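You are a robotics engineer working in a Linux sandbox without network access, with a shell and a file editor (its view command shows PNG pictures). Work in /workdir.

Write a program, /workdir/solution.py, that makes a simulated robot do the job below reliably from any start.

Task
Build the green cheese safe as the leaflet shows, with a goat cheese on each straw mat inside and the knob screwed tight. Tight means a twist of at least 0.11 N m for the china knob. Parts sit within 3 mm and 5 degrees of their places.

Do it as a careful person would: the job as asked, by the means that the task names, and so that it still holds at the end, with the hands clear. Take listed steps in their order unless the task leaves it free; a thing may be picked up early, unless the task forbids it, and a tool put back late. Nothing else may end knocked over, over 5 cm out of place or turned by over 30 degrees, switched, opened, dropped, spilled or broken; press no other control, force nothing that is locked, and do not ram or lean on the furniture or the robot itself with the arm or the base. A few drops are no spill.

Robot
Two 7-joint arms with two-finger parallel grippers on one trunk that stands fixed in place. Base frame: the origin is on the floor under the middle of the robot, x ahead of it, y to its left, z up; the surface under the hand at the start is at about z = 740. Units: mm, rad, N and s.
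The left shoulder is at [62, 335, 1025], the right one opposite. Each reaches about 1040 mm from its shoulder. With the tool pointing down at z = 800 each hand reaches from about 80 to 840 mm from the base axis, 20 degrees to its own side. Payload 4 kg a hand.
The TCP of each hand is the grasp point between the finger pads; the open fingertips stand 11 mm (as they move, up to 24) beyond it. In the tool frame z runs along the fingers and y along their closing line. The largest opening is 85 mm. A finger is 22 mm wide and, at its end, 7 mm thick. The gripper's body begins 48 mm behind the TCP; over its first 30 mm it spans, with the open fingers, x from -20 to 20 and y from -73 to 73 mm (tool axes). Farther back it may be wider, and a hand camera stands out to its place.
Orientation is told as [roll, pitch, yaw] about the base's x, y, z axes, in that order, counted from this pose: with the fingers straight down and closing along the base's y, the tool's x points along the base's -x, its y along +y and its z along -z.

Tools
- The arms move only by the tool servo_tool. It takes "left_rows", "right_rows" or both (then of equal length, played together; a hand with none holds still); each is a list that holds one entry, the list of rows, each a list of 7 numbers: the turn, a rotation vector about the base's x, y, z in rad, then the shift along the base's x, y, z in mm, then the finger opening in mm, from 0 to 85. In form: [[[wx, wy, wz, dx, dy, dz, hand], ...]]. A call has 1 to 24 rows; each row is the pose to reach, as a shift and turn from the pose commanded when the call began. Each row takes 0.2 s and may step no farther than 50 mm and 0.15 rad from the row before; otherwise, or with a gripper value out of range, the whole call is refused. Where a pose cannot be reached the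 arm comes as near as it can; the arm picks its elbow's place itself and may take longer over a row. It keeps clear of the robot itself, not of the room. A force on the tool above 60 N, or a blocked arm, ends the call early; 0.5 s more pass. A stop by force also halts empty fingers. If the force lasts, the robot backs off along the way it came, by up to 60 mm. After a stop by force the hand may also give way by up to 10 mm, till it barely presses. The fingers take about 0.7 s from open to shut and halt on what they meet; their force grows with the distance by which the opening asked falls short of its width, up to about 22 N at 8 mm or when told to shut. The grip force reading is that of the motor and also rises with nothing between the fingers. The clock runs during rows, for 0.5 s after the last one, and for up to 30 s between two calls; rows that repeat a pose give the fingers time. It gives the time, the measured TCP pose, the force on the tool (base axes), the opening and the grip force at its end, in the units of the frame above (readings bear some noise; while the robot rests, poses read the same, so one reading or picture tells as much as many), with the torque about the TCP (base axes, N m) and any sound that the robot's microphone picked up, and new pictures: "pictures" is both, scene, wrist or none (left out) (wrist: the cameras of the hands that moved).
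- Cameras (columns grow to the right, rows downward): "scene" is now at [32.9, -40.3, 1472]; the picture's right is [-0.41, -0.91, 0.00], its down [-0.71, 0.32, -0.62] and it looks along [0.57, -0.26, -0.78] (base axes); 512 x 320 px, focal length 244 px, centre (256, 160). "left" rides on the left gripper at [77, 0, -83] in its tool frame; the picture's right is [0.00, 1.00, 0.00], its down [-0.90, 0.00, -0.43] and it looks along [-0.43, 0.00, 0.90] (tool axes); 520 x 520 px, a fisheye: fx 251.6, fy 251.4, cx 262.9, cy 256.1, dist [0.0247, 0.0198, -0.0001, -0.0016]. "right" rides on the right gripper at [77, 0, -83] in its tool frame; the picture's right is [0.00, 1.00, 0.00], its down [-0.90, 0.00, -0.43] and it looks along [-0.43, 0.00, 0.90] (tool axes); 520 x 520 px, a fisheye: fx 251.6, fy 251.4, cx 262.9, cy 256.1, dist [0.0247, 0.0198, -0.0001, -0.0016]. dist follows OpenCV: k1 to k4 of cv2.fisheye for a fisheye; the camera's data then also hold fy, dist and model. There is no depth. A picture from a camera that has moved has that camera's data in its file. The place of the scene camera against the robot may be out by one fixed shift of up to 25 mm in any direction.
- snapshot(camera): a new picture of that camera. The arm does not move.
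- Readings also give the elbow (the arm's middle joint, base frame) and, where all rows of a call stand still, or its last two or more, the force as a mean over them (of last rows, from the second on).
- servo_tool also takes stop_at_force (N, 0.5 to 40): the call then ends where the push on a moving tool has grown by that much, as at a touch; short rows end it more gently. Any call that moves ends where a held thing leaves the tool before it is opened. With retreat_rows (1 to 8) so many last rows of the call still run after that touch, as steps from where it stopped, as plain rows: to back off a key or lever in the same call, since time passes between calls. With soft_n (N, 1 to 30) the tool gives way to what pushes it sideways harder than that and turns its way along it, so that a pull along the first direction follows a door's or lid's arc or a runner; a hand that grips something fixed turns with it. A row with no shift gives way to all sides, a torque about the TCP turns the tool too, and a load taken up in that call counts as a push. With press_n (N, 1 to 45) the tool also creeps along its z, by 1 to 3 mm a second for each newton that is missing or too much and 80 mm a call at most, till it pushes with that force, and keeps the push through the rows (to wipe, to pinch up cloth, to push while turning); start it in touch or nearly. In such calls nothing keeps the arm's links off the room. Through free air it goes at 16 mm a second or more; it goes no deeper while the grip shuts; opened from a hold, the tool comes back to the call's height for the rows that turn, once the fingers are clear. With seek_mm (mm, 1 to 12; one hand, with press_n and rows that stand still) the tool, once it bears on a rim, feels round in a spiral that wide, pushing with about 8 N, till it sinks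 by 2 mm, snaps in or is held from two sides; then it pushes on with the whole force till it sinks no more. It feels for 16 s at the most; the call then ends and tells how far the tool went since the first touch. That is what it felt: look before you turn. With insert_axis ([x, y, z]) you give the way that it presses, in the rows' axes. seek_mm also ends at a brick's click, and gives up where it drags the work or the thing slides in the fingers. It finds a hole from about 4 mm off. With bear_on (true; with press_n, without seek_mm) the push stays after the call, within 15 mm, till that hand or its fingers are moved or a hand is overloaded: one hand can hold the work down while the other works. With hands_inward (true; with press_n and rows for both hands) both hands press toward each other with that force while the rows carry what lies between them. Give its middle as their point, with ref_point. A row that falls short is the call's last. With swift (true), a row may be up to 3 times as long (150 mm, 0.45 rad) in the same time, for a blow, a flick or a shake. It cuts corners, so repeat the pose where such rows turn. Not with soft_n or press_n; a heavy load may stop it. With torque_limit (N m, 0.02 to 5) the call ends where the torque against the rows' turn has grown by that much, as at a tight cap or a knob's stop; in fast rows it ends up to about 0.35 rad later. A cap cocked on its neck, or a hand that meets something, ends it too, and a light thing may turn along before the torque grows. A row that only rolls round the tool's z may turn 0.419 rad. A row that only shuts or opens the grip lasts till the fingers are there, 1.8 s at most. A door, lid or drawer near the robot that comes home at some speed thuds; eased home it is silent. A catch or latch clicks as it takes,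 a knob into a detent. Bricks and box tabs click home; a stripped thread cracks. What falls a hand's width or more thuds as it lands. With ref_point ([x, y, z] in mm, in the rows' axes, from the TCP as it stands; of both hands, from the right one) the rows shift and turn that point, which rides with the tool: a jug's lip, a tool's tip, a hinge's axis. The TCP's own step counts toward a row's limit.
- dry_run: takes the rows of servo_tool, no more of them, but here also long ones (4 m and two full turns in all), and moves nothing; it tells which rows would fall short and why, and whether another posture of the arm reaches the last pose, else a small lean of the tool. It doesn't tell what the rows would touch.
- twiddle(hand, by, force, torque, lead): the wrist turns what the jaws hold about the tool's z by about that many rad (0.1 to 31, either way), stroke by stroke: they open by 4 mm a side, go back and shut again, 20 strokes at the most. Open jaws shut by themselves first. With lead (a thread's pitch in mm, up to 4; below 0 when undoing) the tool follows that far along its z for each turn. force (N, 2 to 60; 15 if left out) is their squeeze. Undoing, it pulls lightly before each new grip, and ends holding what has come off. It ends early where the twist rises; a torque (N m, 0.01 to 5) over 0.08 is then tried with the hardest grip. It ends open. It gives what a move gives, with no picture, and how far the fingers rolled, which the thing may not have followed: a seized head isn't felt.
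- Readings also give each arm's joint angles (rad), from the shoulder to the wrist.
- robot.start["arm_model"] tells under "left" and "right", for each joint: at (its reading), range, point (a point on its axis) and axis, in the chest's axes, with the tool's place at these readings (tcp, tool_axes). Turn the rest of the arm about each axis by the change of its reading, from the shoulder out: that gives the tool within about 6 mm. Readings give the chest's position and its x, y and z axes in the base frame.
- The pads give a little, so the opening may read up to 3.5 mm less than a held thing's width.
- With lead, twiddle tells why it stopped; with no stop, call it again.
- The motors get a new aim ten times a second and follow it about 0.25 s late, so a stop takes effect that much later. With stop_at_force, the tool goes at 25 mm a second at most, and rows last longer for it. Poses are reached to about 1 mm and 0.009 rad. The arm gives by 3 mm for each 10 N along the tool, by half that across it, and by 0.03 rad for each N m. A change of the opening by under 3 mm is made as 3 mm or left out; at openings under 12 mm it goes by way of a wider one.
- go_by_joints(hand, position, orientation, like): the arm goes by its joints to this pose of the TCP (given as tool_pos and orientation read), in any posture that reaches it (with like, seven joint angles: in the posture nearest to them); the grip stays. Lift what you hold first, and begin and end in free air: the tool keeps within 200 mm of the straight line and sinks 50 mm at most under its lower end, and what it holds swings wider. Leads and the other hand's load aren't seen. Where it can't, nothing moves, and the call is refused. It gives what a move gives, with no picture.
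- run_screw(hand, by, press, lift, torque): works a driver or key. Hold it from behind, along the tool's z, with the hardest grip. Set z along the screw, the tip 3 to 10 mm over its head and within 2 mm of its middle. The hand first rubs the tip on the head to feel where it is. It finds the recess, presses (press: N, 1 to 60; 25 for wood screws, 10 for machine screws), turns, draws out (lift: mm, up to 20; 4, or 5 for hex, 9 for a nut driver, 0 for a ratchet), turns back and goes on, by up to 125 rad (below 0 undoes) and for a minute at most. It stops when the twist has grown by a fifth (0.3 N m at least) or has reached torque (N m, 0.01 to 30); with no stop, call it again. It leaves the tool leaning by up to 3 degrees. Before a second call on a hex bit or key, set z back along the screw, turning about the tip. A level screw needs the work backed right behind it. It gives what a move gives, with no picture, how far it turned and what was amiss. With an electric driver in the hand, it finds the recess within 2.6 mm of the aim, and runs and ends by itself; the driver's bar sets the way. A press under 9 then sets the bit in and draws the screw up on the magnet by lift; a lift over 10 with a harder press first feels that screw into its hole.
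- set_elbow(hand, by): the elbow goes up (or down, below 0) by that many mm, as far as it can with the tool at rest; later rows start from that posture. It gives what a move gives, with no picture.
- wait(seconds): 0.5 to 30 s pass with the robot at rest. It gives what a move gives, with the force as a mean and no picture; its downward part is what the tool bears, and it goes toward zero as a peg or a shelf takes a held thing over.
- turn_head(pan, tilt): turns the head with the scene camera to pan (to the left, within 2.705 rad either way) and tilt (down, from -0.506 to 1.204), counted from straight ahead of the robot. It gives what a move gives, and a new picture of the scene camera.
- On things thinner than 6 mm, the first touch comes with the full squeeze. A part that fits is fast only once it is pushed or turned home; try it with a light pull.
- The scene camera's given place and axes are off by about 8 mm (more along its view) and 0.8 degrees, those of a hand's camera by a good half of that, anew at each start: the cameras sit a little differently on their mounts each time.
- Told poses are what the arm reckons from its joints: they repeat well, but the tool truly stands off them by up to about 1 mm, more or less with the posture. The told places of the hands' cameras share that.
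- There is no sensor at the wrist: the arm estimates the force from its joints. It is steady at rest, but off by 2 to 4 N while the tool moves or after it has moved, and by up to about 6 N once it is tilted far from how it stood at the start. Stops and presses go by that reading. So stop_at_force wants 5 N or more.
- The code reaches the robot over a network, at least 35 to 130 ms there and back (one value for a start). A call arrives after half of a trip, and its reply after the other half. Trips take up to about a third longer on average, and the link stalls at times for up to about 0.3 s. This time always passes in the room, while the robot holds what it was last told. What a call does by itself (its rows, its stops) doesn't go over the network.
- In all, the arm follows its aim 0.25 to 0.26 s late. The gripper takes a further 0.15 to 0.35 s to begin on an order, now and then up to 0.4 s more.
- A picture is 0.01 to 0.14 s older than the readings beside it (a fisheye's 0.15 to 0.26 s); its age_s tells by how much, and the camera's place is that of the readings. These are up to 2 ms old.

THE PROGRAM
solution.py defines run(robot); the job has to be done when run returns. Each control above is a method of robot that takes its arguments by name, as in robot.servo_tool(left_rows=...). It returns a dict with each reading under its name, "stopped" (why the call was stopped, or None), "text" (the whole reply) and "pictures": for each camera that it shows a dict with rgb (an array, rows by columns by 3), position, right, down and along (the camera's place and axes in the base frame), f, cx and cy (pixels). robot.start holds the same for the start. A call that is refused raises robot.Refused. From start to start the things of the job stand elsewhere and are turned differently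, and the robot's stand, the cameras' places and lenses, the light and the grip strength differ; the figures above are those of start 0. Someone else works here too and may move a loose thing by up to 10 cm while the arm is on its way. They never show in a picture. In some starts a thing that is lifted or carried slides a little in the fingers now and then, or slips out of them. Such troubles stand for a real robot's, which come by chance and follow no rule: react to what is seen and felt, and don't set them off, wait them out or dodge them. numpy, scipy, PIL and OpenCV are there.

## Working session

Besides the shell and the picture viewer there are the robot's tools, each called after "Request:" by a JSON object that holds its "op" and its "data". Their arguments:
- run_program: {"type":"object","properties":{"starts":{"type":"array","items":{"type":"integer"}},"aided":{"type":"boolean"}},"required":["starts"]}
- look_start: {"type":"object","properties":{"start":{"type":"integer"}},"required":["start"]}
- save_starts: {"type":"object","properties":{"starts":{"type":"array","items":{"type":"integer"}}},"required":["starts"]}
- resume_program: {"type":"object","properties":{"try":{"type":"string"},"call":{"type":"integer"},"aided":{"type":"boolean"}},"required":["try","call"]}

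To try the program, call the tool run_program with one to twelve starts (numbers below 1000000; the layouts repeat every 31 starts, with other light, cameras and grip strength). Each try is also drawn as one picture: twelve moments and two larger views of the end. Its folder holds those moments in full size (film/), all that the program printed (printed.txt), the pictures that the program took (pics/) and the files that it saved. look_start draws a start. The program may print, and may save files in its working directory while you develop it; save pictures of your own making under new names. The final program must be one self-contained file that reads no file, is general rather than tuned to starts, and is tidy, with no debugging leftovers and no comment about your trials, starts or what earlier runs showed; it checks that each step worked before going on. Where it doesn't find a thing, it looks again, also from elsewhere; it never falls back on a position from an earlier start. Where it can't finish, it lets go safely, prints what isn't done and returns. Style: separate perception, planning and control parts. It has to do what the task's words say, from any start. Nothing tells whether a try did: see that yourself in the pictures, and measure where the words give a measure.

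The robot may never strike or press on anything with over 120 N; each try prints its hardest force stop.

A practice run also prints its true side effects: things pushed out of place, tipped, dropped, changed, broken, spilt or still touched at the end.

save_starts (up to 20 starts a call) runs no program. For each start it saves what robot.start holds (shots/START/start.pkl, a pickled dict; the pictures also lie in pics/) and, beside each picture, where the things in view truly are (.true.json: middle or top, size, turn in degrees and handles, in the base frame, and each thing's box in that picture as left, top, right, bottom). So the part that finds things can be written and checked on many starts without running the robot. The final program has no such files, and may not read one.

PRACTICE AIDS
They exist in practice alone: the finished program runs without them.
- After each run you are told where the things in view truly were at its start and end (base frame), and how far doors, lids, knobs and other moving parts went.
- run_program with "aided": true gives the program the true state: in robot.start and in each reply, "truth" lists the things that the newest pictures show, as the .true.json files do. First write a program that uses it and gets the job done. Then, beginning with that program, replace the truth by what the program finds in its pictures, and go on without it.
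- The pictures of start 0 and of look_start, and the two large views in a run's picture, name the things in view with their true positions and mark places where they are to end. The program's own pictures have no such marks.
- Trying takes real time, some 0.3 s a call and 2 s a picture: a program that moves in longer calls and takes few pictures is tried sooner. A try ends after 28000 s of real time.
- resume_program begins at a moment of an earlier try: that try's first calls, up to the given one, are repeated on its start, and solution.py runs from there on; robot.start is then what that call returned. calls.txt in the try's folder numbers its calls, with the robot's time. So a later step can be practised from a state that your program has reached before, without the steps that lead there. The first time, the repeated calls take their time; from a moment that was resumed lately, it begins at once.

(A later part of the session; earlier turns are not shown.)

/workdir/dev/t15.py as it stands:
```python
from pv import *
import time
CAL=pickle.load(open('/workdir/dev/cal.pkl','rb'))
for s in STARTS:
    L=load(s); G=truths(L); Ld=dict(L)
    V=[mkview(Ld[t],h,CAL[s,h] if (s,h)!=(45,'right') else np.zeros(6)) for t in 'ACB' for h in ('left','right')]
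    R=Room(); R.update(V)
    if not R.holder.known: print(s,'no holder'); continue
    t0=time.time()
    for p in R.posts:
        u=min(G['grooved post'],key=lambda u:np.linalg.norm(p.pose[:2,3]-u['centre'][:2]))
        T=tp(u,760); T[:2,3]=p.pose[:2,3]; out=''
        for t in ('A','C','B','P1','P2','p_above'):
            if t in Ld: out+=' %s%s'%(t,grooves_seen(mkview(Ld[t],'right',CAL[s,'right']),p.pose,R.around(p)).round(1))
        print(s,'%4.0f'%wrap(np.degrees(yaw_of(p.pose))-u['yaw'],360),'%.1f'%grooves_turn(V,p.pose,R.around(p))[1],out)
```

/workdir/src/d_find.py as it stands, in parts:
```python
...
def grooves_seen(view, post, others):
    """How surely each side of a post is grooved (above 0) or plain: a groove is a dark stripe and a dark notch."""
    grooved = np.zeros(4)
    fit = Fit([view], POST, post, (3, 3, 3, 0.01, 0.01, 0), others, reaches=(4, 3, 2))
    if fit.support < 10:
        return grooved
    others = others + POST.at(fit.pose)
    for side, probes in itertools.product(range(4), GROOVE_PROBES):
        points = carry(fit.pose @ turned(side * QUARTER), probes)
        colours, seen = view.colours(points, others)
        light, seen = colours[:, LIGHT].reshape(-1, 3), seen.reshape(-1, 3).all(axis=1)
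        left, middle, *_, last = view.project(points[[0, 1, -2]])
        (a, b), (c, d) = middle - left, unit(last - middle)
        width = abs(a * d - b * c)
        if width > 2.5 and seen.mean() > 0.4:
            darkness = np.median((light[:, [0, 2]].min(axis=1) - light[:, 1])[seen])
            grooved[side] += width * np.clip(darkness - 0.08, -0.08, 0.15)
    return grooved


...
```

View /workdir/v/a.png

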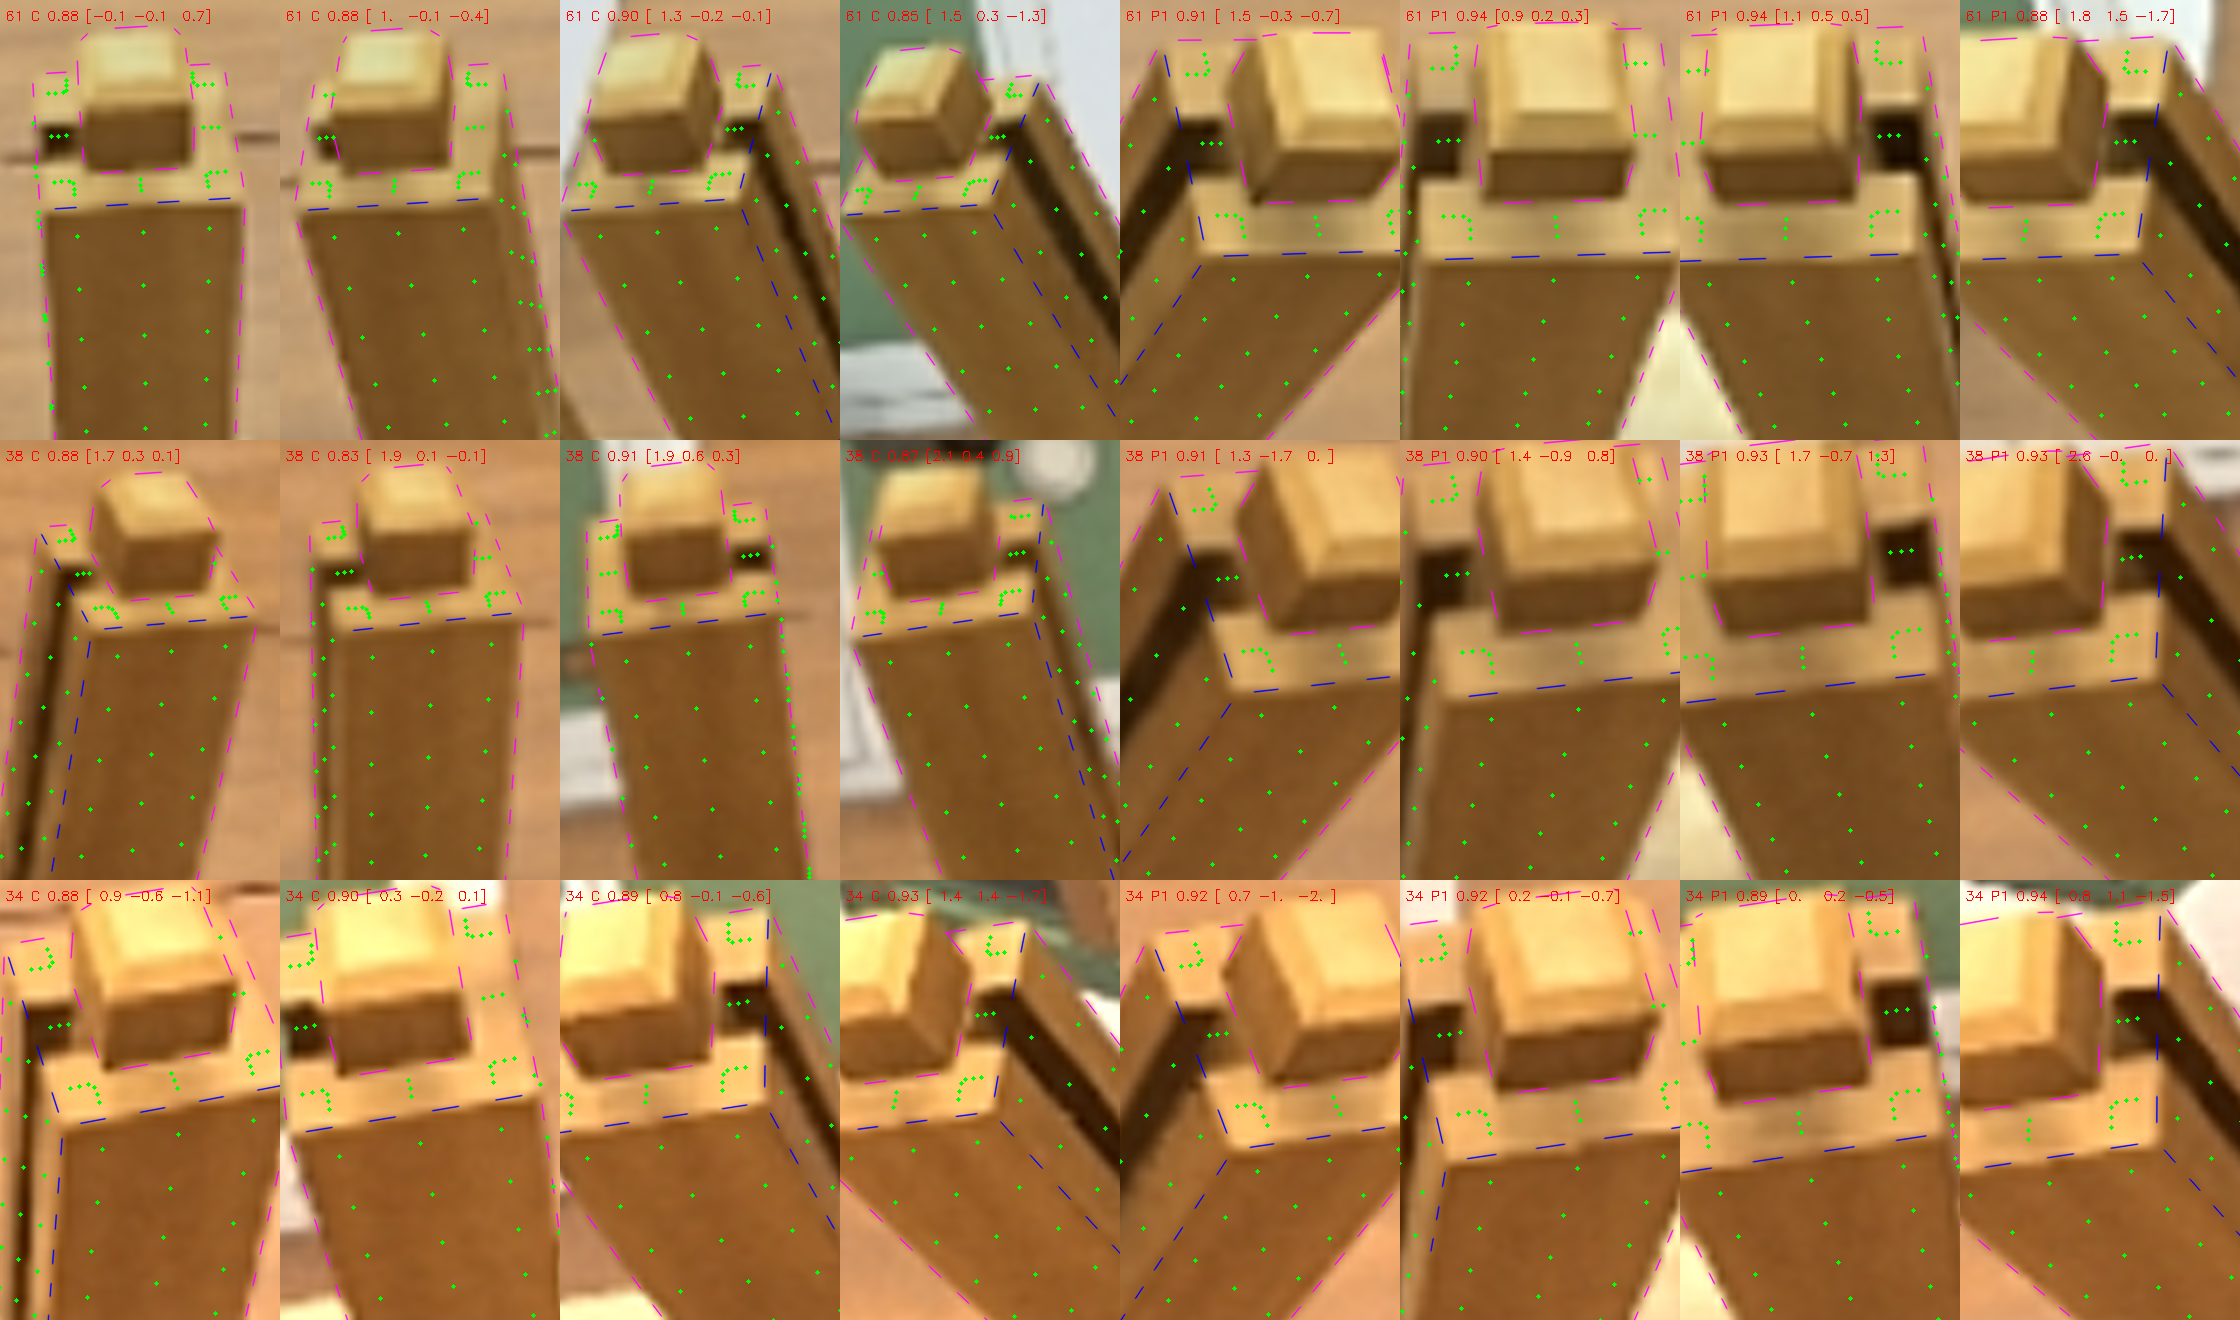

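```bash
cd /workdir; sed -i 's/np.clip(darkness - 0.08, -0.08, 0.15)/np.clip(darkness - 0.28, -0.2, 0.2)/' src/d_find.py; cd dev; python3 t15.py
```

```text
51   -0 5.5  A[ 0.   0.7 -1.7 -0.7] C[ 0.   0.8 -2.4  0. ] B[ 0.   0.6 -0.7  0. ] P1[ 0.   2.6 -2.1  0. ] P2[ 0.  1. -2.  0.] p_above[0. 0. 0. 0.]
51   -0 6.4  A[ 0.   0.7 -2.2 -0.7] C[ 0.   0.8 -2.7 -0.8] B[0. 0. 0. 0.] P1[ 0.   1.8 -2.4 -1.7] P2[ 0.   1.1 -3.4 -1.1] p_above[0. 0. 0. 0.]
51   -0 8.5  A[ 0.7  0.  -0.7 -2. ] C[ 0.8  0.  -0.8 -2.7] B[0. 0. 0. 0.] P1[ 1.9  0.  -1.8 -2.1] P2[ 1.1  0.  -1.1 -2. ] p_above[0. 0. 0. 0.]
51   -0 5.8  A[0.7 0.  0.  0. ] C[ 0.8  0.   0.  -1.2] B[ 0.   0.  -0.7 -1.8] P1[ 2.7  0.   0.  -2.7] P2[0.3 0.  0.  0. ] p_above[ 0.   0.  -4.8 -0.6]
41   -1 5.5  A[ 0.   0.7 -2.2 -0.7] C[ 0.   0.8 -2.1  0. ] B[ 0.   0.6 -0.8  0. ] P1[ 0.   2.4 -0.9  0. ] P2[0. 1. 0. 0.] p_above[0. 0. 0. 0.]
41   -1 6.4  A[ 0.   0.7 -1.7 -0.7] C[ 0.   0.8 -2.3 -0.8] B[0. 0. 0. 0.] P1[ 0.   1.7 -1.7 -1.7] P2[ 0.   1.  -2.8 -1.1] p_above[0. 0. 0. 0.]
41   -1 6.6  A[0.7 0.  0.  0. ] C[ 0.8  0.   0.  -2.2] B[ 0.   0.  -0.7  0. ] P1[ 1.8  0.  -1.7 -2.8] P2[ 1.1  0.  -1.  -2.3] p_above[ 0.   0.  -1.6 -1. ]
41   -1 4.3  A[0. 0. 0. 0.] C[ 0.   0.   0.  -1.6] B[ 0.8  0.  -0.7 -2.1] P1[ 2.5  0.   0.  -2. ] P2[0. 0. 0. 0.] p_above[ 0.   0.  -2.5 -2.5]
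61   -0 10.9  A[ 0.   0.8 -2.3 -0.9] C[ 0.   1.1 -2.7 -1.1] B[ 0.   1.5 -1.6  0. ] P1[ 0.   2.6 -2.   0. ] P2[0. 0. 0. 0.] p_above[0. 0. 0. 0.]
61   -0 8.9  A[ 0.   0.  -1.2 -0.9] C[ 0.   1.1 -2.4 -1.1] B[0. 0. 0. 0.] P1[ 0.   1.8 -2.3 -1.9] P2[ 0.   0.9 -2.1  0. ] p_above[ 1.   2.  -0.8  0. ]
61   -0 9.6  A[0. 0. 0. 0.] C[ 1.4  0.   0.  -1.3] B[ 1.   0.  -0.9 -2.5] P1[ 1.9  0.  -1.8 -2.4] P2[ 0.9  0.  -0.9 -2.2] p_above[ 0.   1.5 -3.1 -1.6]
61   -0 11.6  A[ 0.   0.   0.  -1.2] C[ 1.8  0.   0.  -1.8] B[ 1.   0.  -1.  -2.4] P1[ 2.7  0.   0.  -1.7] P2[ 0.9  0.   0.  -1.8] p_above[ 0.   2.3 -3.6 -1.9]
36   -0 8.1  A[ 0.   0.  -1.5 -1. ] C[ 0.   1.3 -2.1 -1.2] B[0. 0. 0. 0.] P1[ 0.   2.5 -2.1  0. ] P2[ 0.  1. -3.  0.] p_above[ 0.   1.9 -1.4  0. ]
36   -0 8.9  A[0. 0. 0. 0.] C[ 0.   0.  -2.6 -1.9] B[ 0.   1.1 -1.2  0. ] P1[ 0.   1.9 -2.7 -2. ] P2[ 0.   1.  -3.2 -1. ] p_above[ 0.  3. -2.  0.]
36   -0 10.6  A[ 0.   0.   0.  -1.4] C[ 1.5  0.   0.  -1.6] B[ 1.1  0.  -1.1 -2.5] P1[ 2.   0.  -1.9 -2.4] P2[ 1.   0.   0.  -2.5] p_above[ 0.   0.  -3.5 -4. ]
36   -0 14.2  A[ 1.3  0.   0.  -1.5] C[ 1.8  0.   0.  -1.4] B[ 1.1  0.  -0.7 -2.5] P1[ 2.5  0.   0.  -1.8] P2[0. 0. 0. 0.] p_above[ 2.7  0.  -2.5 -3. ]
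58    1 7.0  A[ 0.   0.7 -1.8 -0.8] C[ 0.   0.9 -2.7 -0.9] B[ 0.   0.2 -0.8  0. ] P1[ 0.   2.6 -2.5  0. ] P2[0.  0.8 0.  0. ]
58    1 6.6  A[ 0.   0.7 -1.5 -0.8] C[ 0.   0.9 -2.7 -0.9] B[0. 0. 0. 0.] P1[ 0.   1.8 -2.6 -1.9] P2[ 0.   0.8 -3.  -0.9]
58    1 6.9  A[ 0.7  0.   0.  -1.4] C[ 0.9  0.   0.  -2.5] B[ 0.   0.  -0.7  0. ] P1[ 1.9  0.  -1.8 -2.2] P2[ 0.9  0.  -0.8 -2.7]
58    1 4.6  A[0. 0. 0. 0.] C[-0.2  0.   0.  -1. ] B[ 0.7  0.  -0.7 -2.3] P1[ 2.4  0.   0.  -2.2] P2[ 0.9  0.   0.  -1.7]
45 no holder
38    1 3.8  A[ 0.   0.7 -2.   0. ] C[ 0.   0.9 -2.3  0. ] B[ 0.   0.3 -1.3  0. ] P1[ 0.   2.8 -1.5  0. ] P2[ 0.   1.5 -2.2  0. ] p_above[ 0.7  1.7 -0.7  0. ]
38    1 5.8  A[ 0.   0.7 -1.3 -0.8] C[ 0.   0.9 -2.6  0. ] B[0. 0. 0. 0.] P1[ 0.   1.9 -2.7 -1.2] P2[ 0.   0.9 -2.2  0. ] p_above[ 1.   2.1 -1.   0. ]
38    1 9.2  A[ 0.8  0.  -0.7 -2.3] C[ 0.9  0.  -0.9 -2.4] B[0. 0. 0. 0.] P1[ 2.   0.  -1.9 -2.8] P2[ 1.  0. -1. -2.] p_above[ 0.   1.6 -2.8 -1.7]
38    1 6.5  A[0. 0. 0. 0.] C[ 0.9  0.   0.  -2.7] B[ 0.   0.  -0.8 -2.3] P1[ 2.8  0.   0.  -2.7] P2[ 1.   0.   0.  -2.4] p_above[ 0.   2.5 -3.6 -2.6]
42   -0 11.7  A[ 0.   0.9 -2.3 -0.9] C[ 0.   1.2 -2.3 -1.2] B[ 0.   1.7 -1.4  0. ] P1[ 0.   2.9 -1.5  0. ] P2[0. 0. 0. 0.]
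42   -0 8.0  A[ 0.   0.9 -1.4 -0.9] C[ 0.   1.2 -2.6 -1.2] B[0. 0. 0. 0.] P1[ 0.   1.9 -1.9 -2. ] P2[ 0.   0.9 -2.3  0. ]
42   -0 6.6  A[0. 0. 0. 0.] C[ 1.2  0.   0.  -2.2] B[ 0.  0. -1.  0.] P1[ 2.   0.  -1.9 -2.1] P2[ 0.9  0.  -0.9 -2.5]
42   -0 10.0  A[0. 0. 0. 0.] C[ 1.9  0.   0.  -1.8] B[ 1.1  0.  -1.  -1.9] P1[ 3.  0.  0. -2.] P2[ 0.9  0.  -0.9 -2.7]
55    0 8.2  A[ 0.   0.8 -2.3 -0.8] C[ 0.   1.  -2.4  0. ] B[ 0.   1.5 -1.5  0. ] P1[ 0.   2.7 -1.9  0. ] P2[ 0.   0.8 -2.2  0. ]
55    0 8.6  A[ 0.   0.8 -2.4 -0.8] C[ 0.   1.  -2.8 -1. ] B[0. 0. 0. 0.] P1[ 0.   1.8 -2.7 -1.4] P2[ 0.   0.8 -1.6 -0.8]
55    0 8.4  A[ 0.8  0.   0.  -1. ] C[ 1.   0.  -1.  -2.1] B[0. 0. 0. 0.] P1[ 2.   0.  -1.9 -2.1] P2[ 0.8  0.  -0.8 -2.1]
55    0 7.1  A[0. 0. 0. 0.] C[ 1.2  0.   0.  -1.5] B[ 0.   0.  -0.9 -1.7] P1[ 2.8  0.   0.  -2. ] P2[0.8 0.  0.  0. ]
34   -0 11.6  A[ 0.   1.1 -2.6 -1.1] C[ 0.   1.5 -2.5  0. ] B[ 0.   2.1 -1.3  0. ] P1[ 0.   2.9 -1.5  0. ] P2[0. 0. 0. 0.]
34   -0 12.8  A[ 0.   1.1 -2.2 -1.1] C[ 0.   1.6 -2.6 -1.5] B[ 0.   0.9 -1.6  0. ] P1[ 0.   2.4 -2.  -1.1] P2[ 0.   1.4 -1.9  0. ]
34   -0 10.3  A[ 0.   0.   0.  -1.1] C[ 2.2  0.   0.  -2.1] B[ 0.   0.  -2.  -2.5] P1[ 2.   0.  -2.  -1.5] P2[ 0.   0.  -0.8 -2.8]
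34   -0 15.1  A[ 1.7  0.   0.  -2. ] C[ 2.5  0.   0.  -2.3] B[ 1.4  0.  -1.4 -2.8] P1[ 2.9  0.   0.  -1.9] P2[ 0.9  0.  -0.9 -3.2]
```

```bash
cd /workdir; cat dev/e4.py dev/e5.py; for r in 005_start1 006_start1 008_start1; do echo == $r; cut -c1-260 runs/$r/printed.txt | head -70; done
```

```text
def run(robot):
    b=Bot(robot); D=np.radians
    def both(pl,pr,Rl,Rr):
        rows={}
        n=1
        for h,p,R in(('left',pl,Rl),('right',pr,Rr)):
            d=np.array(p,float)-b.p[h]; rv=Rot.from_matrix(R@b.R[h].T).as_rotvec(); rows[h]=(rv,d); b.p[h]=np.array(p,float); b.R[h]=R
            n=max(n,int(np.ceil(np.linalg.norm(d)/48)),int(np.ceil(np.linalg.norm(rv)/.145)))
        a={h+'_rows':[[[*map(float,rv*min(i,n)/n),*map(float,d*min(i,n)/n),85.] for i in range(1,n+2)]] for h,(rv,d) in rows.items()}
        b.last=robot.servo_tool(pictures='wrist',**a); keep()
    log=[]
    def keep():
        log.append(b.last); pickle.dump(log,open('log.pkl','wb'))
    def go(h,*a,**k):
        b.go(h,*a,hold=1,pictures='wrist',**k); b.show(h); keep()
    both([540,200,1000],[540,-250,1000],down(),down())
    (F,fy,_),=truth(b.last,'cheese safe floor'); F=np.array(F); fx=F[0]; fy=F[1]
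    both([min(fx,680),fy+250,940],[min(fx-10,680),fy-240,960],down(),down())
    both([min(fx+110,730),fy+300,920],[min(fx+110,740),fy-280,950],down(),down())
    b.go('left',[520,380,960])
    go('right',[min(fx-10,690),fy,880],down())
    go('right',[min(fx-30,690),fy-10,850],down(D(-90)))
    go('right',[min(fx+0,690),fy-50,880],down(D(-170)))
    b.go('right',[min(fx-30,690),fy,820],down(D(-60)),w=60)
    b.go('right',[min(fx-30,690),fy,795])
    b.go('right',[min(fx-30,690),fy,775],step=4,stop_at_force=7); b.show('right','touch')
    b.go('right',b.p['right']+[-60,0,0],step=6,press_n=12); b.show('right','drag'); print(b.last['text'])
    go('right',b.p['right']+[0,0,90],w=85)
    print('floor',F,truth(b.last,'cheese safe floor'))
    b.go('right',[500,-350,1000],down())
    fx-=60
    go('left',[fx-10,fy+20,880],down())
    go('left',[fx-30,fy+20,850],down(D(90)))
    go('left',[fx,fy+60,880],down(D(170)))
    print(robot.dry_run(left_rows=[[[0,0,0,300,0,0,85]]]))
    r=robot.servo_tool(left_rows=[[[0,0,0,40*i,0,20*i,85] for i in range(1,7)]]); print(r['text'],r['stopped'])
    r=robot.servo_tool(left_rows=[[[0,0,0,-40*i,0,0,85] for i in range(1,3)]]); print(r['left_tool_pos'])
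def run(robot):
    b=Bot(robot)
    def tw(**k):
        r=robot.twiddle(hand='left',**k); b.last=r
        print(k,'->',{a:v for a,v in r.items() if a not in('pictures','text','truth') and not a.startswith(('right','chest','head'))}); print('TEXT',r['text'][-420:] )
        s=robot.snapshot(camera='left'); print([t for t in s.get('truth',[]) if 'knob' in t['name'] or 'roof' in t['name']])
        return r
    for i in range(5):
        r=tw(by=12.5,force=20,lead=1.0,torque=0.14)
        if r['stopped'] or 'tight' in r['text'] or 'rose' in r['text']: break
    b.snap('right','k_side4'); b.snap('left','k_top')
    tw(by=1.5,force=30,lead=1.0,torque=0.16)
    b.sync('left'); b.go('left',b.p['left']+[0,0,60],w=60,hold=1); b.snap('left','k_top2')
== 005_start1
<class 'list'> [{'name': 'cheese safe floor', 'centre': [527.0, 54.0, 754.0], 'size': [176.0, 176.0, 28.0], 'yaw': 177.0, 'tilt': 0, 'foot_top_z': [740.0, 768.0]}, {'name': 'grooved post', 'centre': [635.0, -172.0, 810.0], 'size': [26.0, 26.0, 128.0], 'yaw': -
down left t 6.3 cmd [595. 413. 765.] pos [595.5, 413.1, 765.6] [-0.004, -0.002, 0.73] F [-1.9, 0.2, 1.2] T [0.03, -0.21, -0.05] w 70.4 0.0 stop None
w54.5 left t 8.3 cmd [595. 413. 765.] pos [595.4, 413.0, 765.5] [-0.004, -0.002, 0.73] F [-1.9, 0.2, 1.3] T [0.04, -0.21, -0.05] w 54.4 0.0 stop None
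w51.5 left t 9.8 cmd [595. 413. 765.] pos [595.4, 413.0, 765.5] [-0.004, -0.002, 0.73] F [-1.9, 0.2, 1.0] T [0.02, -0.22, -0.05] w 51.3 0.1 stop None
w48.5 left t 11.3 cmd [595. 413. 765.] pos [595.4, 413.0, 765.6] [-0.004, -0.002, 0.73] F [-1.9, 0.2, 1.2] T [0.03, -0.22, -0.04] w 49.3 1.7 stop None
lift left t 13.0 cmd [595. 413. 860.] pos [595.5, 412.7, 860.5] [-0.004, -0.002, 0.73] F [-1.6, 0.0, -1.4] T [0.0, -0.12, -0.02] w 49.3 0.9 stop None

over left t 16.8 cmd [550.1  74.8 800. ] pos [550.2, 74.9, 800.1] [-0.002, -0.002, 0.731] F [0.2, -0.5, 1.1] T [0.06, 0.13, 0.02] w 49.3 1.3 stop None
set left t 18.2 cmd [550.1  74.8 793.5] pos [550.0, 75.0, 793.5] [-0.002, 0.0, 0.731] F [-0.2, -0.3, 0.6] T [0.04, -0.01, 0.14] w 49.3 1.6 stop None
cheese [550.1212408   74.81845873 768.        ] [([777.0, 342.0, 756.0], -175.0, 0), ([550.0, 75.0, 784.0], 14.0, 0)]
down left t 25.6 cmd [777. 342. 765.] pos [776.9, 341.9, 764.9] [-0.001, 0.0, 0.731] F [-1.3, 0.9, -1.2] T [-0.14, -0.21, 0.07] w 70.0 0.2 stop None
w53 left t 27.4 cmd [777. 342. 765.] pos [776.9, 342.0, 765.2] [-0.001, 0.0, 0.731] F [-1.8, 0.0, -1.1] T [-0.05, -0.28, 0.04] w 52.7 0.0 stop None
w50 left t 28.8 cmd [777. 342. 765.] pos [776.9, 342.1, 765.2] [-0.001, 0.0, 0.731] F [-2.1, 0.1, -1.1] T [-0.03, -0.3, 0.04] w 50.0 0.4 stop None
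w47 left t 30.2 cmd [777. 342. 765.] pos [776.9, 342.0, 765.4] [-0.002, -0.002, 0.731] F [-1.9, 0.1, -1.1] T [-0.05, -0.31, 0.04] w 49.3 5.3 stop None
lift left t 32.0 cmd [777. 342. 860.] pos [777.1, 341.6, 860.1] [-0.002, 0.0, 0.731] F [-0.8, 0.7, 0.3] T [-0.06, -0.07, -0.13] w 49.3 6.0 stop None
time_s: 32.0
left_tool_pos: [777.1, 341.6, 860.1]
left_orientation: [-0.002, 0.0, 0.731]
left_contact_force: [-0.8, 0.7, 0.3]
left_mean force: [-1.08, 0.97, 0.11]
left_torque: [-0.06, -0.07, -0.13]
left_gripper_width: 49.3
left_finger_force: 6.0
left_joint angles: [-0.035, 1.288, -0.182, 0.204, 0.175, 1.651, 2.409]
left_elbow: [463.1, 349.2, 1143.0]
right_tool_pos: [480.0, -299.9, 1000.1]
right_orientation: [0.0, 0.002, -0.002]
right_contact_force: [0.0, -0.6, 0.4]
right_mean force: [0.02, -0.63, 0.33]
right_torque: [-0.04, -0.08, -0.01]
right_gripper_width: 85.3
right_finger_force: 0.2
right_joint angles: [-0.503, 0.431, -0.831, 1.616, 0.332, 1.244, 2.749]
right_elbow: [207.1, -418.8, 1408.8]
left joints allow a turn about the tool's z of: [0.524, -5.411]
chest position: [0.1, -0.1, 1024.9]
chest axes: [[1.0, 0.0, -0.0001], [0.0, 1.0, 0.0], [0.0001, 0.0, 1.0]]
head pan, tilt: [-0.005, 0.92]
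over left t 36.5 cmd [503.9  33.2 800. ] pos [504.2, 33.8, 800.5] [-0.002, 0.0, 0.731] F [0.5, 0.8, -0.1] T [-0.23, 0.11, -0.1] w 49.3 5.8 stop None
set left t 37.8 cmd [503.9  33.2 793.5] pos [504.1, 33.3, 794.1] [0.0, -0.002, 0.731] F [-1.1, 2.1, 1.0] T [-0.34, -0.19, -0.01] w 49.3 5.6 stop None
cheese [503.8787592   33.18154127 768.        ] [([504.0, 33.0, 784.0], -177.0, 0), ([550.0, 75.0, 784.0], 14.0, 0)]
at post right t 46.4 cmd [ 635. -172.  845.] pos [634.8, -172.4, 844.4] [0.0, 0.0, 0.054] F [-0.5, 0.5, 0.0] T [-0.06, -0.07, 0.06] w 40.5 0.0 stop None
grip right t 48.8 cmd [ 635. -172.  845.] pos [634.8, -172.3, 844.6] [0.0, 0.0, 0.054] F [-0.5, 0.4, 0.3] T [-0.08, -0.08, 0.07] w 25.8 22.8 stop None
lift right t 51.0 cmd [ 635. -172.  870.] pos [634.7, -172.3, 869.8] [0.0, 0.0, 0.054] F [-0.4, 1.3, -0.6] T [-0.15, -0.1, -0.1] w 25.8 23.3 stop None
lift right t 52.6 cmd [ 635. -172.  975.] pos [634.6, -172.2, 975.2] [0.0, 0.0, 0.054] F [-0.6, 0.3, -1.0] T [-0.15, -0.1, -0.05] w 25.8 22.9 stop None
over right t 56.6 cmd [462.7 125.5 875. ] pos [462.3, 125.3, 875.3] [0.003, 0.0, -0.052] F [-0.6, 0.3, 0.4] T [-0.1, -0.2, -0.08] w 25.8 22.4 stop None
 left t 59.1 cmd [522.7 275.5 860. ] pos [523.3, 275.8, 860.4] [-0.902, 0.002, 0.0] F [-0.5, -1.9, 2.6] T [0.4, -0.01, 0.04] w 85.3 0.1 stop None
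ins right t 61.7 cmd [462.7 125.5 850. ] pos [463.0, 125.2, 852.6] [0.003, 0.0, -0.052] F [-0.1, -0.2, 4.4] T [-0.21, 0.09, 0.09] w 25.8 22.2 stop None
press right t 63.4 cmd [463.1 125.6 851.3] pos [463.1, 125.6, 851.3] [0.004, -0.007, -0.054] F [-1.9, -4.1, 17.3] T [-0.28, 0.05, 0.13] w 25.8 22.7 stop None
time_s: 63.4
left_tool_pos: [522.9, 275.7, 860.7]
left_orientation: [-0.9, 0.002, 0.002]
left_contact_force: [-0.5, -1.9, 2.5]
left_mean force: [-0.41, -1.97, 2.6]
left_torque: [0.39, -0.01, 0.05]
left_gripper_width: 85.3
left_finger_force: 0.0
left_joint angles: [-1.009, 1.299, -1.264, 1.639, 0.342, 0.953, 3.061]
left_elbow: [266.8, 676.9, 1144.1]
right_tool_pos: [463.1, 125.6, 851.3]
right_orientation: [0.004, -0.007, -0.054]
right_contact_force: [-1.9, -4.1, 17.3]
right_mean force: [-2.08, -3.48, 15.39]
right_torque: [-0.28, 0.05, 0.13]
right_gripper_width: 25.8
right_finger_force: 22.7
right_joint angles: [0.579, 0.956, -0.606, 1.124, 0.525, 1.199, 1.925]
right_elbow: [349.9, -148.1, 1269.9]
right joints allow a turn about the tool's z of: [5.76, -1.396]
chest position: [-0.3, -0.3, 1024.9]
== 006_start1
grip right t 78.0 cmd [ 638. -230.  845.] pos [638.2, -229.4, 844.8] [-0.001, 0.003, 0.054] F [0.6, 0.1, 0.9] T [-0.2, 0.07, -0.03] w 25.8 22.4 stop None
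over right t 87.4 cmd [598.8 118.  872. ] pos [602.4, 78.9, 871.4] [0.002, 0.007, -1.438] F [0.6, 1.2, -0.5] T [-0.29, 0.04, -0.04] w 25.8 22.7 stop None
ins right t 89.1 cmd [603.1  79.  866.6] pos [603.1, 79.0, 866.6] [0.002, 0.007, -1.438] F [0.4, 0.1, 1.8] T [-0.18, 0.0, -0.02] w 25.8 23.0 stop stopped in row 6 (right hand): the force on the tool changed by as much as was asked; the commanded pose now lies 
grip right t 100.0 cmd [ 644. -346.  845.] pos [644.5, -355.1, 825.7] [0.005, 0.005, -1.517] F [-1.0, 0.6, 12.7] T [-0.27, 0.33, 0.07] w 26.5 22.1 stop None
over right t 106.9 cmd [591.  -17.8 872. ] pos [591.0, -26.9, 847.4] [0.005, -0.006, -0.054] F [1.0, 0.9, 4.5] T [-0.27, 0.0, 0.02] w 26.5 22.8 stop None
ins right t 108.3 cmd [591.  -27.  847.3] pos [591.0, -27.0, 847.3] [0.003, 0.0, -0.054] F [0.2, 1.3, 2.0] T [-0.29, 0.0, -0.02] w 26.5 22.3 stop stopped in row 4 (right hand): the force on the tool changed by as much as was asked; the commanded pose now lies 
grip right t 117.4 cmd [ 641. -288.  845.] pos [640.3, -288.1, 845.7] [0.002, 0.0, 0.051] F [-0.7, 1.0, 0.3] T [-0.12, -0.12, 0.03] w 25.8 22.8 stop None
over right t 123.8 cmd [455.2 -10.  872. ] pos [454.8, -10.5, 871.8] [0.002, 0.003, -0.057] F [0.2, 0.9, -0.7] T [-0.15, 0.07, -0.05] w 25.8 22.6 stop None
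ins right t 126.5 cmd [454.6  -9.7 854.9] pos [454.6, -9.7, 854.9] [0.002, 0.003, -0.057] F [0.4, 0.1, 0.7] T [-0.12, 0.18, -0.08] w 25.8 22.9 stop stopped in row 8 (right hand): the force on the tool changed by as much as was asked; the commanded pose now lie
post [([463.0, 126.0, 818.0], -93.0, 0), ([603.0, 81.0, 832.0], -172.0, 0), ([455.0, -9.0, 818.0], -3.0, 0), ([583.0, -26.0, 832.0], 87.0, 0)]
grip right t 143.8 cmd [ 492. -141.  842.] pos [491.5, -141.3, 842.4] [-0.004, -0.002, -0.021] F [-0.4, 0.7, -0.1] T [-0.4, -0.06, -0.05] w 6.1 21.7 stop None
over right t 149.7 cmd [530.9 121.9 983. ] pos [530.6, 121.9, 983.1] [-0.005, -0.002, -0.065] F [0.0, 0.5, 1.2] T [-0.07, 0.02, -0.09] w 6.1 21.8 stop None
 left t 156.2 cmd [540.9 291.9 930. ] pos [540.4, 290.7, 929.1] [-0.007, 1.201, 1.564] F [-0.7, -1.0, 3.2] T [0.38, 0.0, 0.08] w 85.3 0.1 stop None
ins right t 162.4 cmd [530.9 121.9 955. ] pos [531.2, 121.5, 955.1] [-0.004, -0.002, -0.063] F [0.3, 1.3, -0.4] T [-0.25, -0.11, -0.06] w 6.1 21.8 stop None
ins2 right t 166.8 cmd [530.9 121.9 860. ] pos [530.8, 122.0, 865.1] [-0.002, -0.003, -0.063] F [-1.3, -0.6, 7.0] T [-0.2, 0.04, -0.05] w 6.1 22.0 stop None
grip right t 177.8 cmd [ 491. -183.  842.] pos [491.2, -184.0, 842.5] [-0.002, -0.001, -0.023] F [0.8, 1.0, 0.4] T [-0.28, 0.12, -0.02] w 6.1 22.1 stop None
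over right t 186.4 cmd [594.9  50.1 983. ] pos [594.6, 49.4, 983.4] [-0.003, -0.002, -1.63] F [-1.6, -0.2, 0.9] T [-0.05, -0.28, 0.11] w 6.1 20.9 stop None
ins right t 188.6 cmd [594.9  50.1 955. ] pos [595.3, 49.8, 954.4] [-0.005, -0.004, -1.63] F [0.3, -0.9, 0.3] T [0.07, 0.11, 0.06] w 6.1 21.7 stop None
ins2 right t 193.0 cmd [594.9  50.1 860. ] pos [595.3, 52.5, 866.1] [0.0, -0.002, -1.63] F [-0.7, 2.5, 7.9] T [-0.22, 0.0, -0.07] w 6.1 21.4 stop None
grip right t 203.5 cmd [ 490. -225.  842.] pos [489.4, -225.6, 842.6] [-0.002, -0.002, -0.023] F [0.3, 0.3, 1.1] T [-0.13, -0.03, 0.08] w 6.1 21.7 stop None
over right t 210.5 cmd [459.1  57.9 983. ] pos [458.8, 57.3, 983.3] [-0.002, 0.0, -1.626] F [0.3, 0.3, -0.2] T [-0.07, 0.04, 0.0] w 6.1 22.1 stop None
ins right t 212.6 cmd [459.1  57.9 955. ] pos [459.2, 57.5, 954.7] [-0.003, 0.0, -1.635] F [-0.5, 0.3, 1.5] T [-0.11, -0.05, 0.04] w 6.1 21.5 stop None
ins2 right t 217.0 cmd [459.1  57.9 860. ] pos [459.6, 57.2, 865.5] [-0.002, 0.0, -1.635] F [-1.7, 0.0, 9.4] T [-0.48, -0.08, 0.03] w 6.1 22.2 stop None
grip right t 227.4 cmd [ 489. -267.  842.] pos [488.8, -267.2, 841.9] [0.002, -0.005, -0.024] F [-0.1, 0.1, 0.9] T [-0.1, -0.01, -0.09] w 6.1 21.8 stop None
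over right t 234.6 cmd [523.1 -13.9 983. ] pos [523.0, -14.3, 982.4] [-0.004, -0.002, -0.061] F [0.5, 1.2, 0.9] T [-0.26, 0.07, -0.16] w 6.1 21.8 stop None
ins right t 236.8 cmd [523.1 -13.9 955. ] pos [523.2, -14.2, 954.6] [-0.004, -0.002, -0.061] F [0.9, 0.5, 1.1] T [-0.15, 0.11, -0.08] w 6.1 21.2 stop None
ins2 right t 241.2 cmd [523.1 -13.9 860. ] pos [523.4, -14.2, 864.9] [-0.004, -0.002, -0.061] F [-1.2, 1.2, 8.4] T [-0.35, 0.04, -0.05] w 6.1 21.7 stop None
panels [([530.0, 122.0, 817.0], -3.0, 0), ([595.0, 55.0, 818.0], -93.0, 0), ([459.0, 58.0, 817.0], -94.0, 0), ([523.0, -14.0, 817.0], -3.0, 0)]
roof grip left t 256.4 cmd [585. 264. 791.] pos [584.9, 264.0, 790.2] [0.002, 0.002, 0.002] F [-1.4, 1.2, 1.3] T [-0.06, -0.19, 0.07] w 34.0 22.6 stop None
roof lift left t 258.2 cmd [585. 264. 960.] pos [584.8, 263.4, 959.1] [0.003, 0.002, 0.002] F [0.0, 0.9, -3.5] T [-0.13, 0.07, -0.07] w 34.0 22.7 stop None
over left t 261.1 cmd [527.  54. 939.] pos [526.8, 53.0, 938.4] [0.0, 0.0, -0.023] F [-2.3, 1.1, -2.9] T [-0.17, -0.29, 0.09] w 34.0 23.1 stop None
ins left t 264.0 cmd [527.7  53.5 917.7] pos [527.7, 53.5, 917.7] [0.002, -0.002, -0.023] F [-1.7, 2.2, 0.3] T [-0.35, -0.15, 0.06] w 34.0 22.6 stop stopped in row 9 (left hand): the force on the tool changed by as much as was asked; the commanded pose now lie
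knob grip left t 274.2 cmd [703. 417. 773.] pos [702.2, 416.9, 773.0] [0.0, 0.002, 0.3] F [-0.9, 0.6, -0.4] T [-0.12, -0.06, 0.01] w 32.6 22.2 stop None
 right t 283.6 cmd [527. -90. 940.] pos [527.1, -90.3, 939.6] [-0.014, 1.102, -1.587] F [-0.1, 1.2, 1.4] T [-0.44, -0.09, 0.11] w 85.3 0.0 stop None
k touch left t 285.7 cmd [526.9  54.  957.6] pos [526.9, 54.0, 957.6] [-0.001, 0.004, 1.203] F [-0.5, 0.1, 1.3] T [0.04, -0.02, -0.04] w 32.6 23.0 stop stopped in row 7 (left hand): the force on the tool changed by as much as was asked; the commanded pose now 
time_s: 319.4
left_tool_pos: [525.2, 53.7, 957.6]
left_orientation: [-0.001, 0.004, 1.205]
left_contact_force: [-2.0, 1.3, 0.1]
left_mean force: [-1.74, 1.15, -0.31]
left_torque: [-0.14, -0.27, -0.09]
left_gripper_width: 49.0
left_finger_force: 0.0
left_joint angles: [0.241, 0.681, -0.55, 1.271, 0.347, 1.279, 1.15]
left_elbow: [315.9, 273.9, 1354.0]
right_tool_pos: [527.3, -90.6, 939.6]
right_orientation: [-0.01, 1.101, -1.583]
right_contact_force: [0.4, 0.9, 1.4]
right_mean force: [0.3, 0.89, 1.3]
right_torque: [-0.44, -0.06, 0.18]
right_gripper_width: 85.3
right_finger_force: 0.0
right_joint angles: [-0.583, 0.941, -0.838, 1.754, -0.684, 0.773, 2.096]
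right_elbow: [337.0, -522.0, 1277.1]
chest position: [-0.0, -0.1, 1024.9]
chest axes: [[1.0, 0.0, 0.0], [0.0, 1.0, 0.0], [0.0, 0.0, 1.0]]
head pan, tilt: [-0.005, 0.92]
fingers rolled: 6.283
strokes: 4
== 008_start1
{'by': 12.5, 'force': 20, 'lead': 1.0, 'torque': 0.14} -> {'stopped': None, 'time_s': 381.5, 'left_tool_pos': [525.6, 52.7, 958.2], 'left_orientation': [-0.015, -0.002, 1.255], 'left_contact_force': [-0.1, -1.0, -1.3], 'left_mean force': [-0.41, -0.64, -0.46],
TEXT _force: [1.6, 0.8, 0.9]
right_mean force: [1.44, 0.86, 0.85]
right_torque: [-0.36, 0.03, 0.32]
right_gripper_width: 85.3
right_finger_force: 0.0
right_joint angles: [-0.583, 0.941, -0.838, 1.754, -0.682, 0.773, 2.094]
right_elbow: [337.1, -521.9, 1277.0]
chest position: [-0.0, -0.1, 1024.9]
chest axes: [[1.0, 0.0, 0.0], [0.0, 1.0, 0.0], [0.0, 0.0, 1.0]]
head pan, tilt: [-0.005, 0.92]
fingers rolled: 12.497
strokes: 6
[{'name': 'cheese safe roof', 'centre': [526.0, 53.0, 896.0], 'size': [176.0, 176.0, 57.0], 'yaw': -94.0, 'tilt': 0, 'foot_top_z': [867.0, 925.0]}, {'name': 'china knob', 'centre': [526.0, 53.0, 934.0], 'size': [33.0, 33.0, 34.0], 'yaw': -15.0, 'tilt': 0, 'foo
{'by': 12.5, 'force': 20, 'lead': 1.0, 'torque': 0.14} -> {'stopped': None, 'time_s': 445.0, 'left_tool_pos': [527.9, 52.9, 957.8], 'left_orientation': [-0.009, 0.001, 1.321], 'left_contact_force': [-1.7, 0.4, 1.2], 'left_mean force': [-1.99, 0.38, 1.03], 'lef
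TEXT ct_force: [1.8, 1.1, 1.2]
right_mean force: [1.8, 1.15, 1.25]
right_torque: [-0.47, 0.02, 0.35]
right_gripper_width: 85.3
right_finger_force: 0.1
right_joint angles: [-0.583, 0.941, -0.84, 1.754, -0.682, 0.773, 2.094]
right_elbow: [336.9, -522.1, 1275.9]
chest position: [-0.0, -0.1, 1024.9]
chest axes: [[1.0, 0.0, 0.0], [0.0, 1.0, 0.0], [0.0, 0.0, 1.0]]
head pan, tilt: [-0.005, 0.92]
fingers rolled: 12.497
strokes: 6
[{'name': 'cheese safe roof', 'centre': [527.0, 53.0, 896.0], 'size': [176.0, 176.0, 57.0], 'yaw': -94.0, 'tilt': 0, 'foot_top_z': [867.0, 925.0]}, {'name': 'china knob', 'centre': [528.0, 53.0, 932.0], 'size': [33.0, 33.0, 34.0], 'yaw': -11.0, 'tilt': 0, 'foo
{'by': 12.5, 'force': 20, 'lead': 1.0, 'torque': 0.14} -> {'stopped': 'the twist at the wrist rose to the torque asked for', 'time_s': 490.5, 'left_tool_pos': [529.1, 52.4, 957.8], 'left_orientation': [-0.017, -0.007, 0.403], 'left_contact_force': [-0.5, 0.4, 
TEXT ]
right_torque: [-0.42, 0.04, 0.37]
right_gripper_width: 85.3
right_finger_force: 0.2
right_joint angles: [-0.585, 0.941, -0.84, 1.754, -0.681, 0.773, 2.094]
right_elbow: [336.9, -522.1, 1275.9]
chest position: [-0.0, -0.1, 1024.9]
chest axes: [[1.0, 0.0, 0.0], [0.0, 1.0, 0.0], [0.0, 0.0, 1.0]]
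head pan, tilt: [-0.005, 0.92]
fingers rolled: 7.714
strokes: 5
stopped: the twist at the wrist rose to the torque asked for
[{'name': 'cheese safe roof', 'centre': [527.0, 53.0, 896.0], 'size': [176.0, 176.0, 57.0], 'yaw': -93.0, 'tilt': 0, 'foot_top_z': [867.0, 925.0]}, {'name': 'china knob', 'centre': [528.0, 53.0, 931.0], 'size': [33.0, 33.0, 34.0], 'yaw': -125.0, 'tilt': 0, 'fo
{'by': 1.5, 'force': 30, 'lead': 1.0, 'torque': 0.16} -> {'stopped': 'the twist at the wrist rose to the torque asked for', 'time_s': 503.5, 'left_tool_pos': [529.2, 52.3, 958.7], 'left_orientation': [-0.01, -0.007, 0.288], 'left_contact_force': [-1.0, 0.4, 1.
TEXT ]
right_torque: [-0.38, 0.03, 0.35]
right_gripper_width: 85.3
right_finger_force: 0.2
right_joint angles: [-0.585, 0.941, -0.84, 1.754, -0.681, 0.773, 2.094]
right_elbow: [336.9, -522.1, 1275.9]
chest position: [-0.0, -0.1, 1024.9]
chest axes: [[1.0, 0.0, 0.0], [0.0, 1.0, 0.0], [0.0, 0.0, 1.0]]
head pan, tilt: [-0.005, 0.92]
fingers rolled: 0.035
strokes: 2
stopped: the twist at the wrist rose to the torque asked for
[{'name': 'cheese safe roof', 'centre': [527.0, 54.0, 896.0], 'size': [176.0, 176.0, 57.0], 'yaw': -93.0, 'tilt': 0, 'foot_top_z': [867.0, 925.0]}, {'name': 'china knob', 'centre': [527.0, 54.0, 931.0], 'size': [33.0, 33.0, 34.0], 'yaw': -127.0, 'tilt': 0, 'fo
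```

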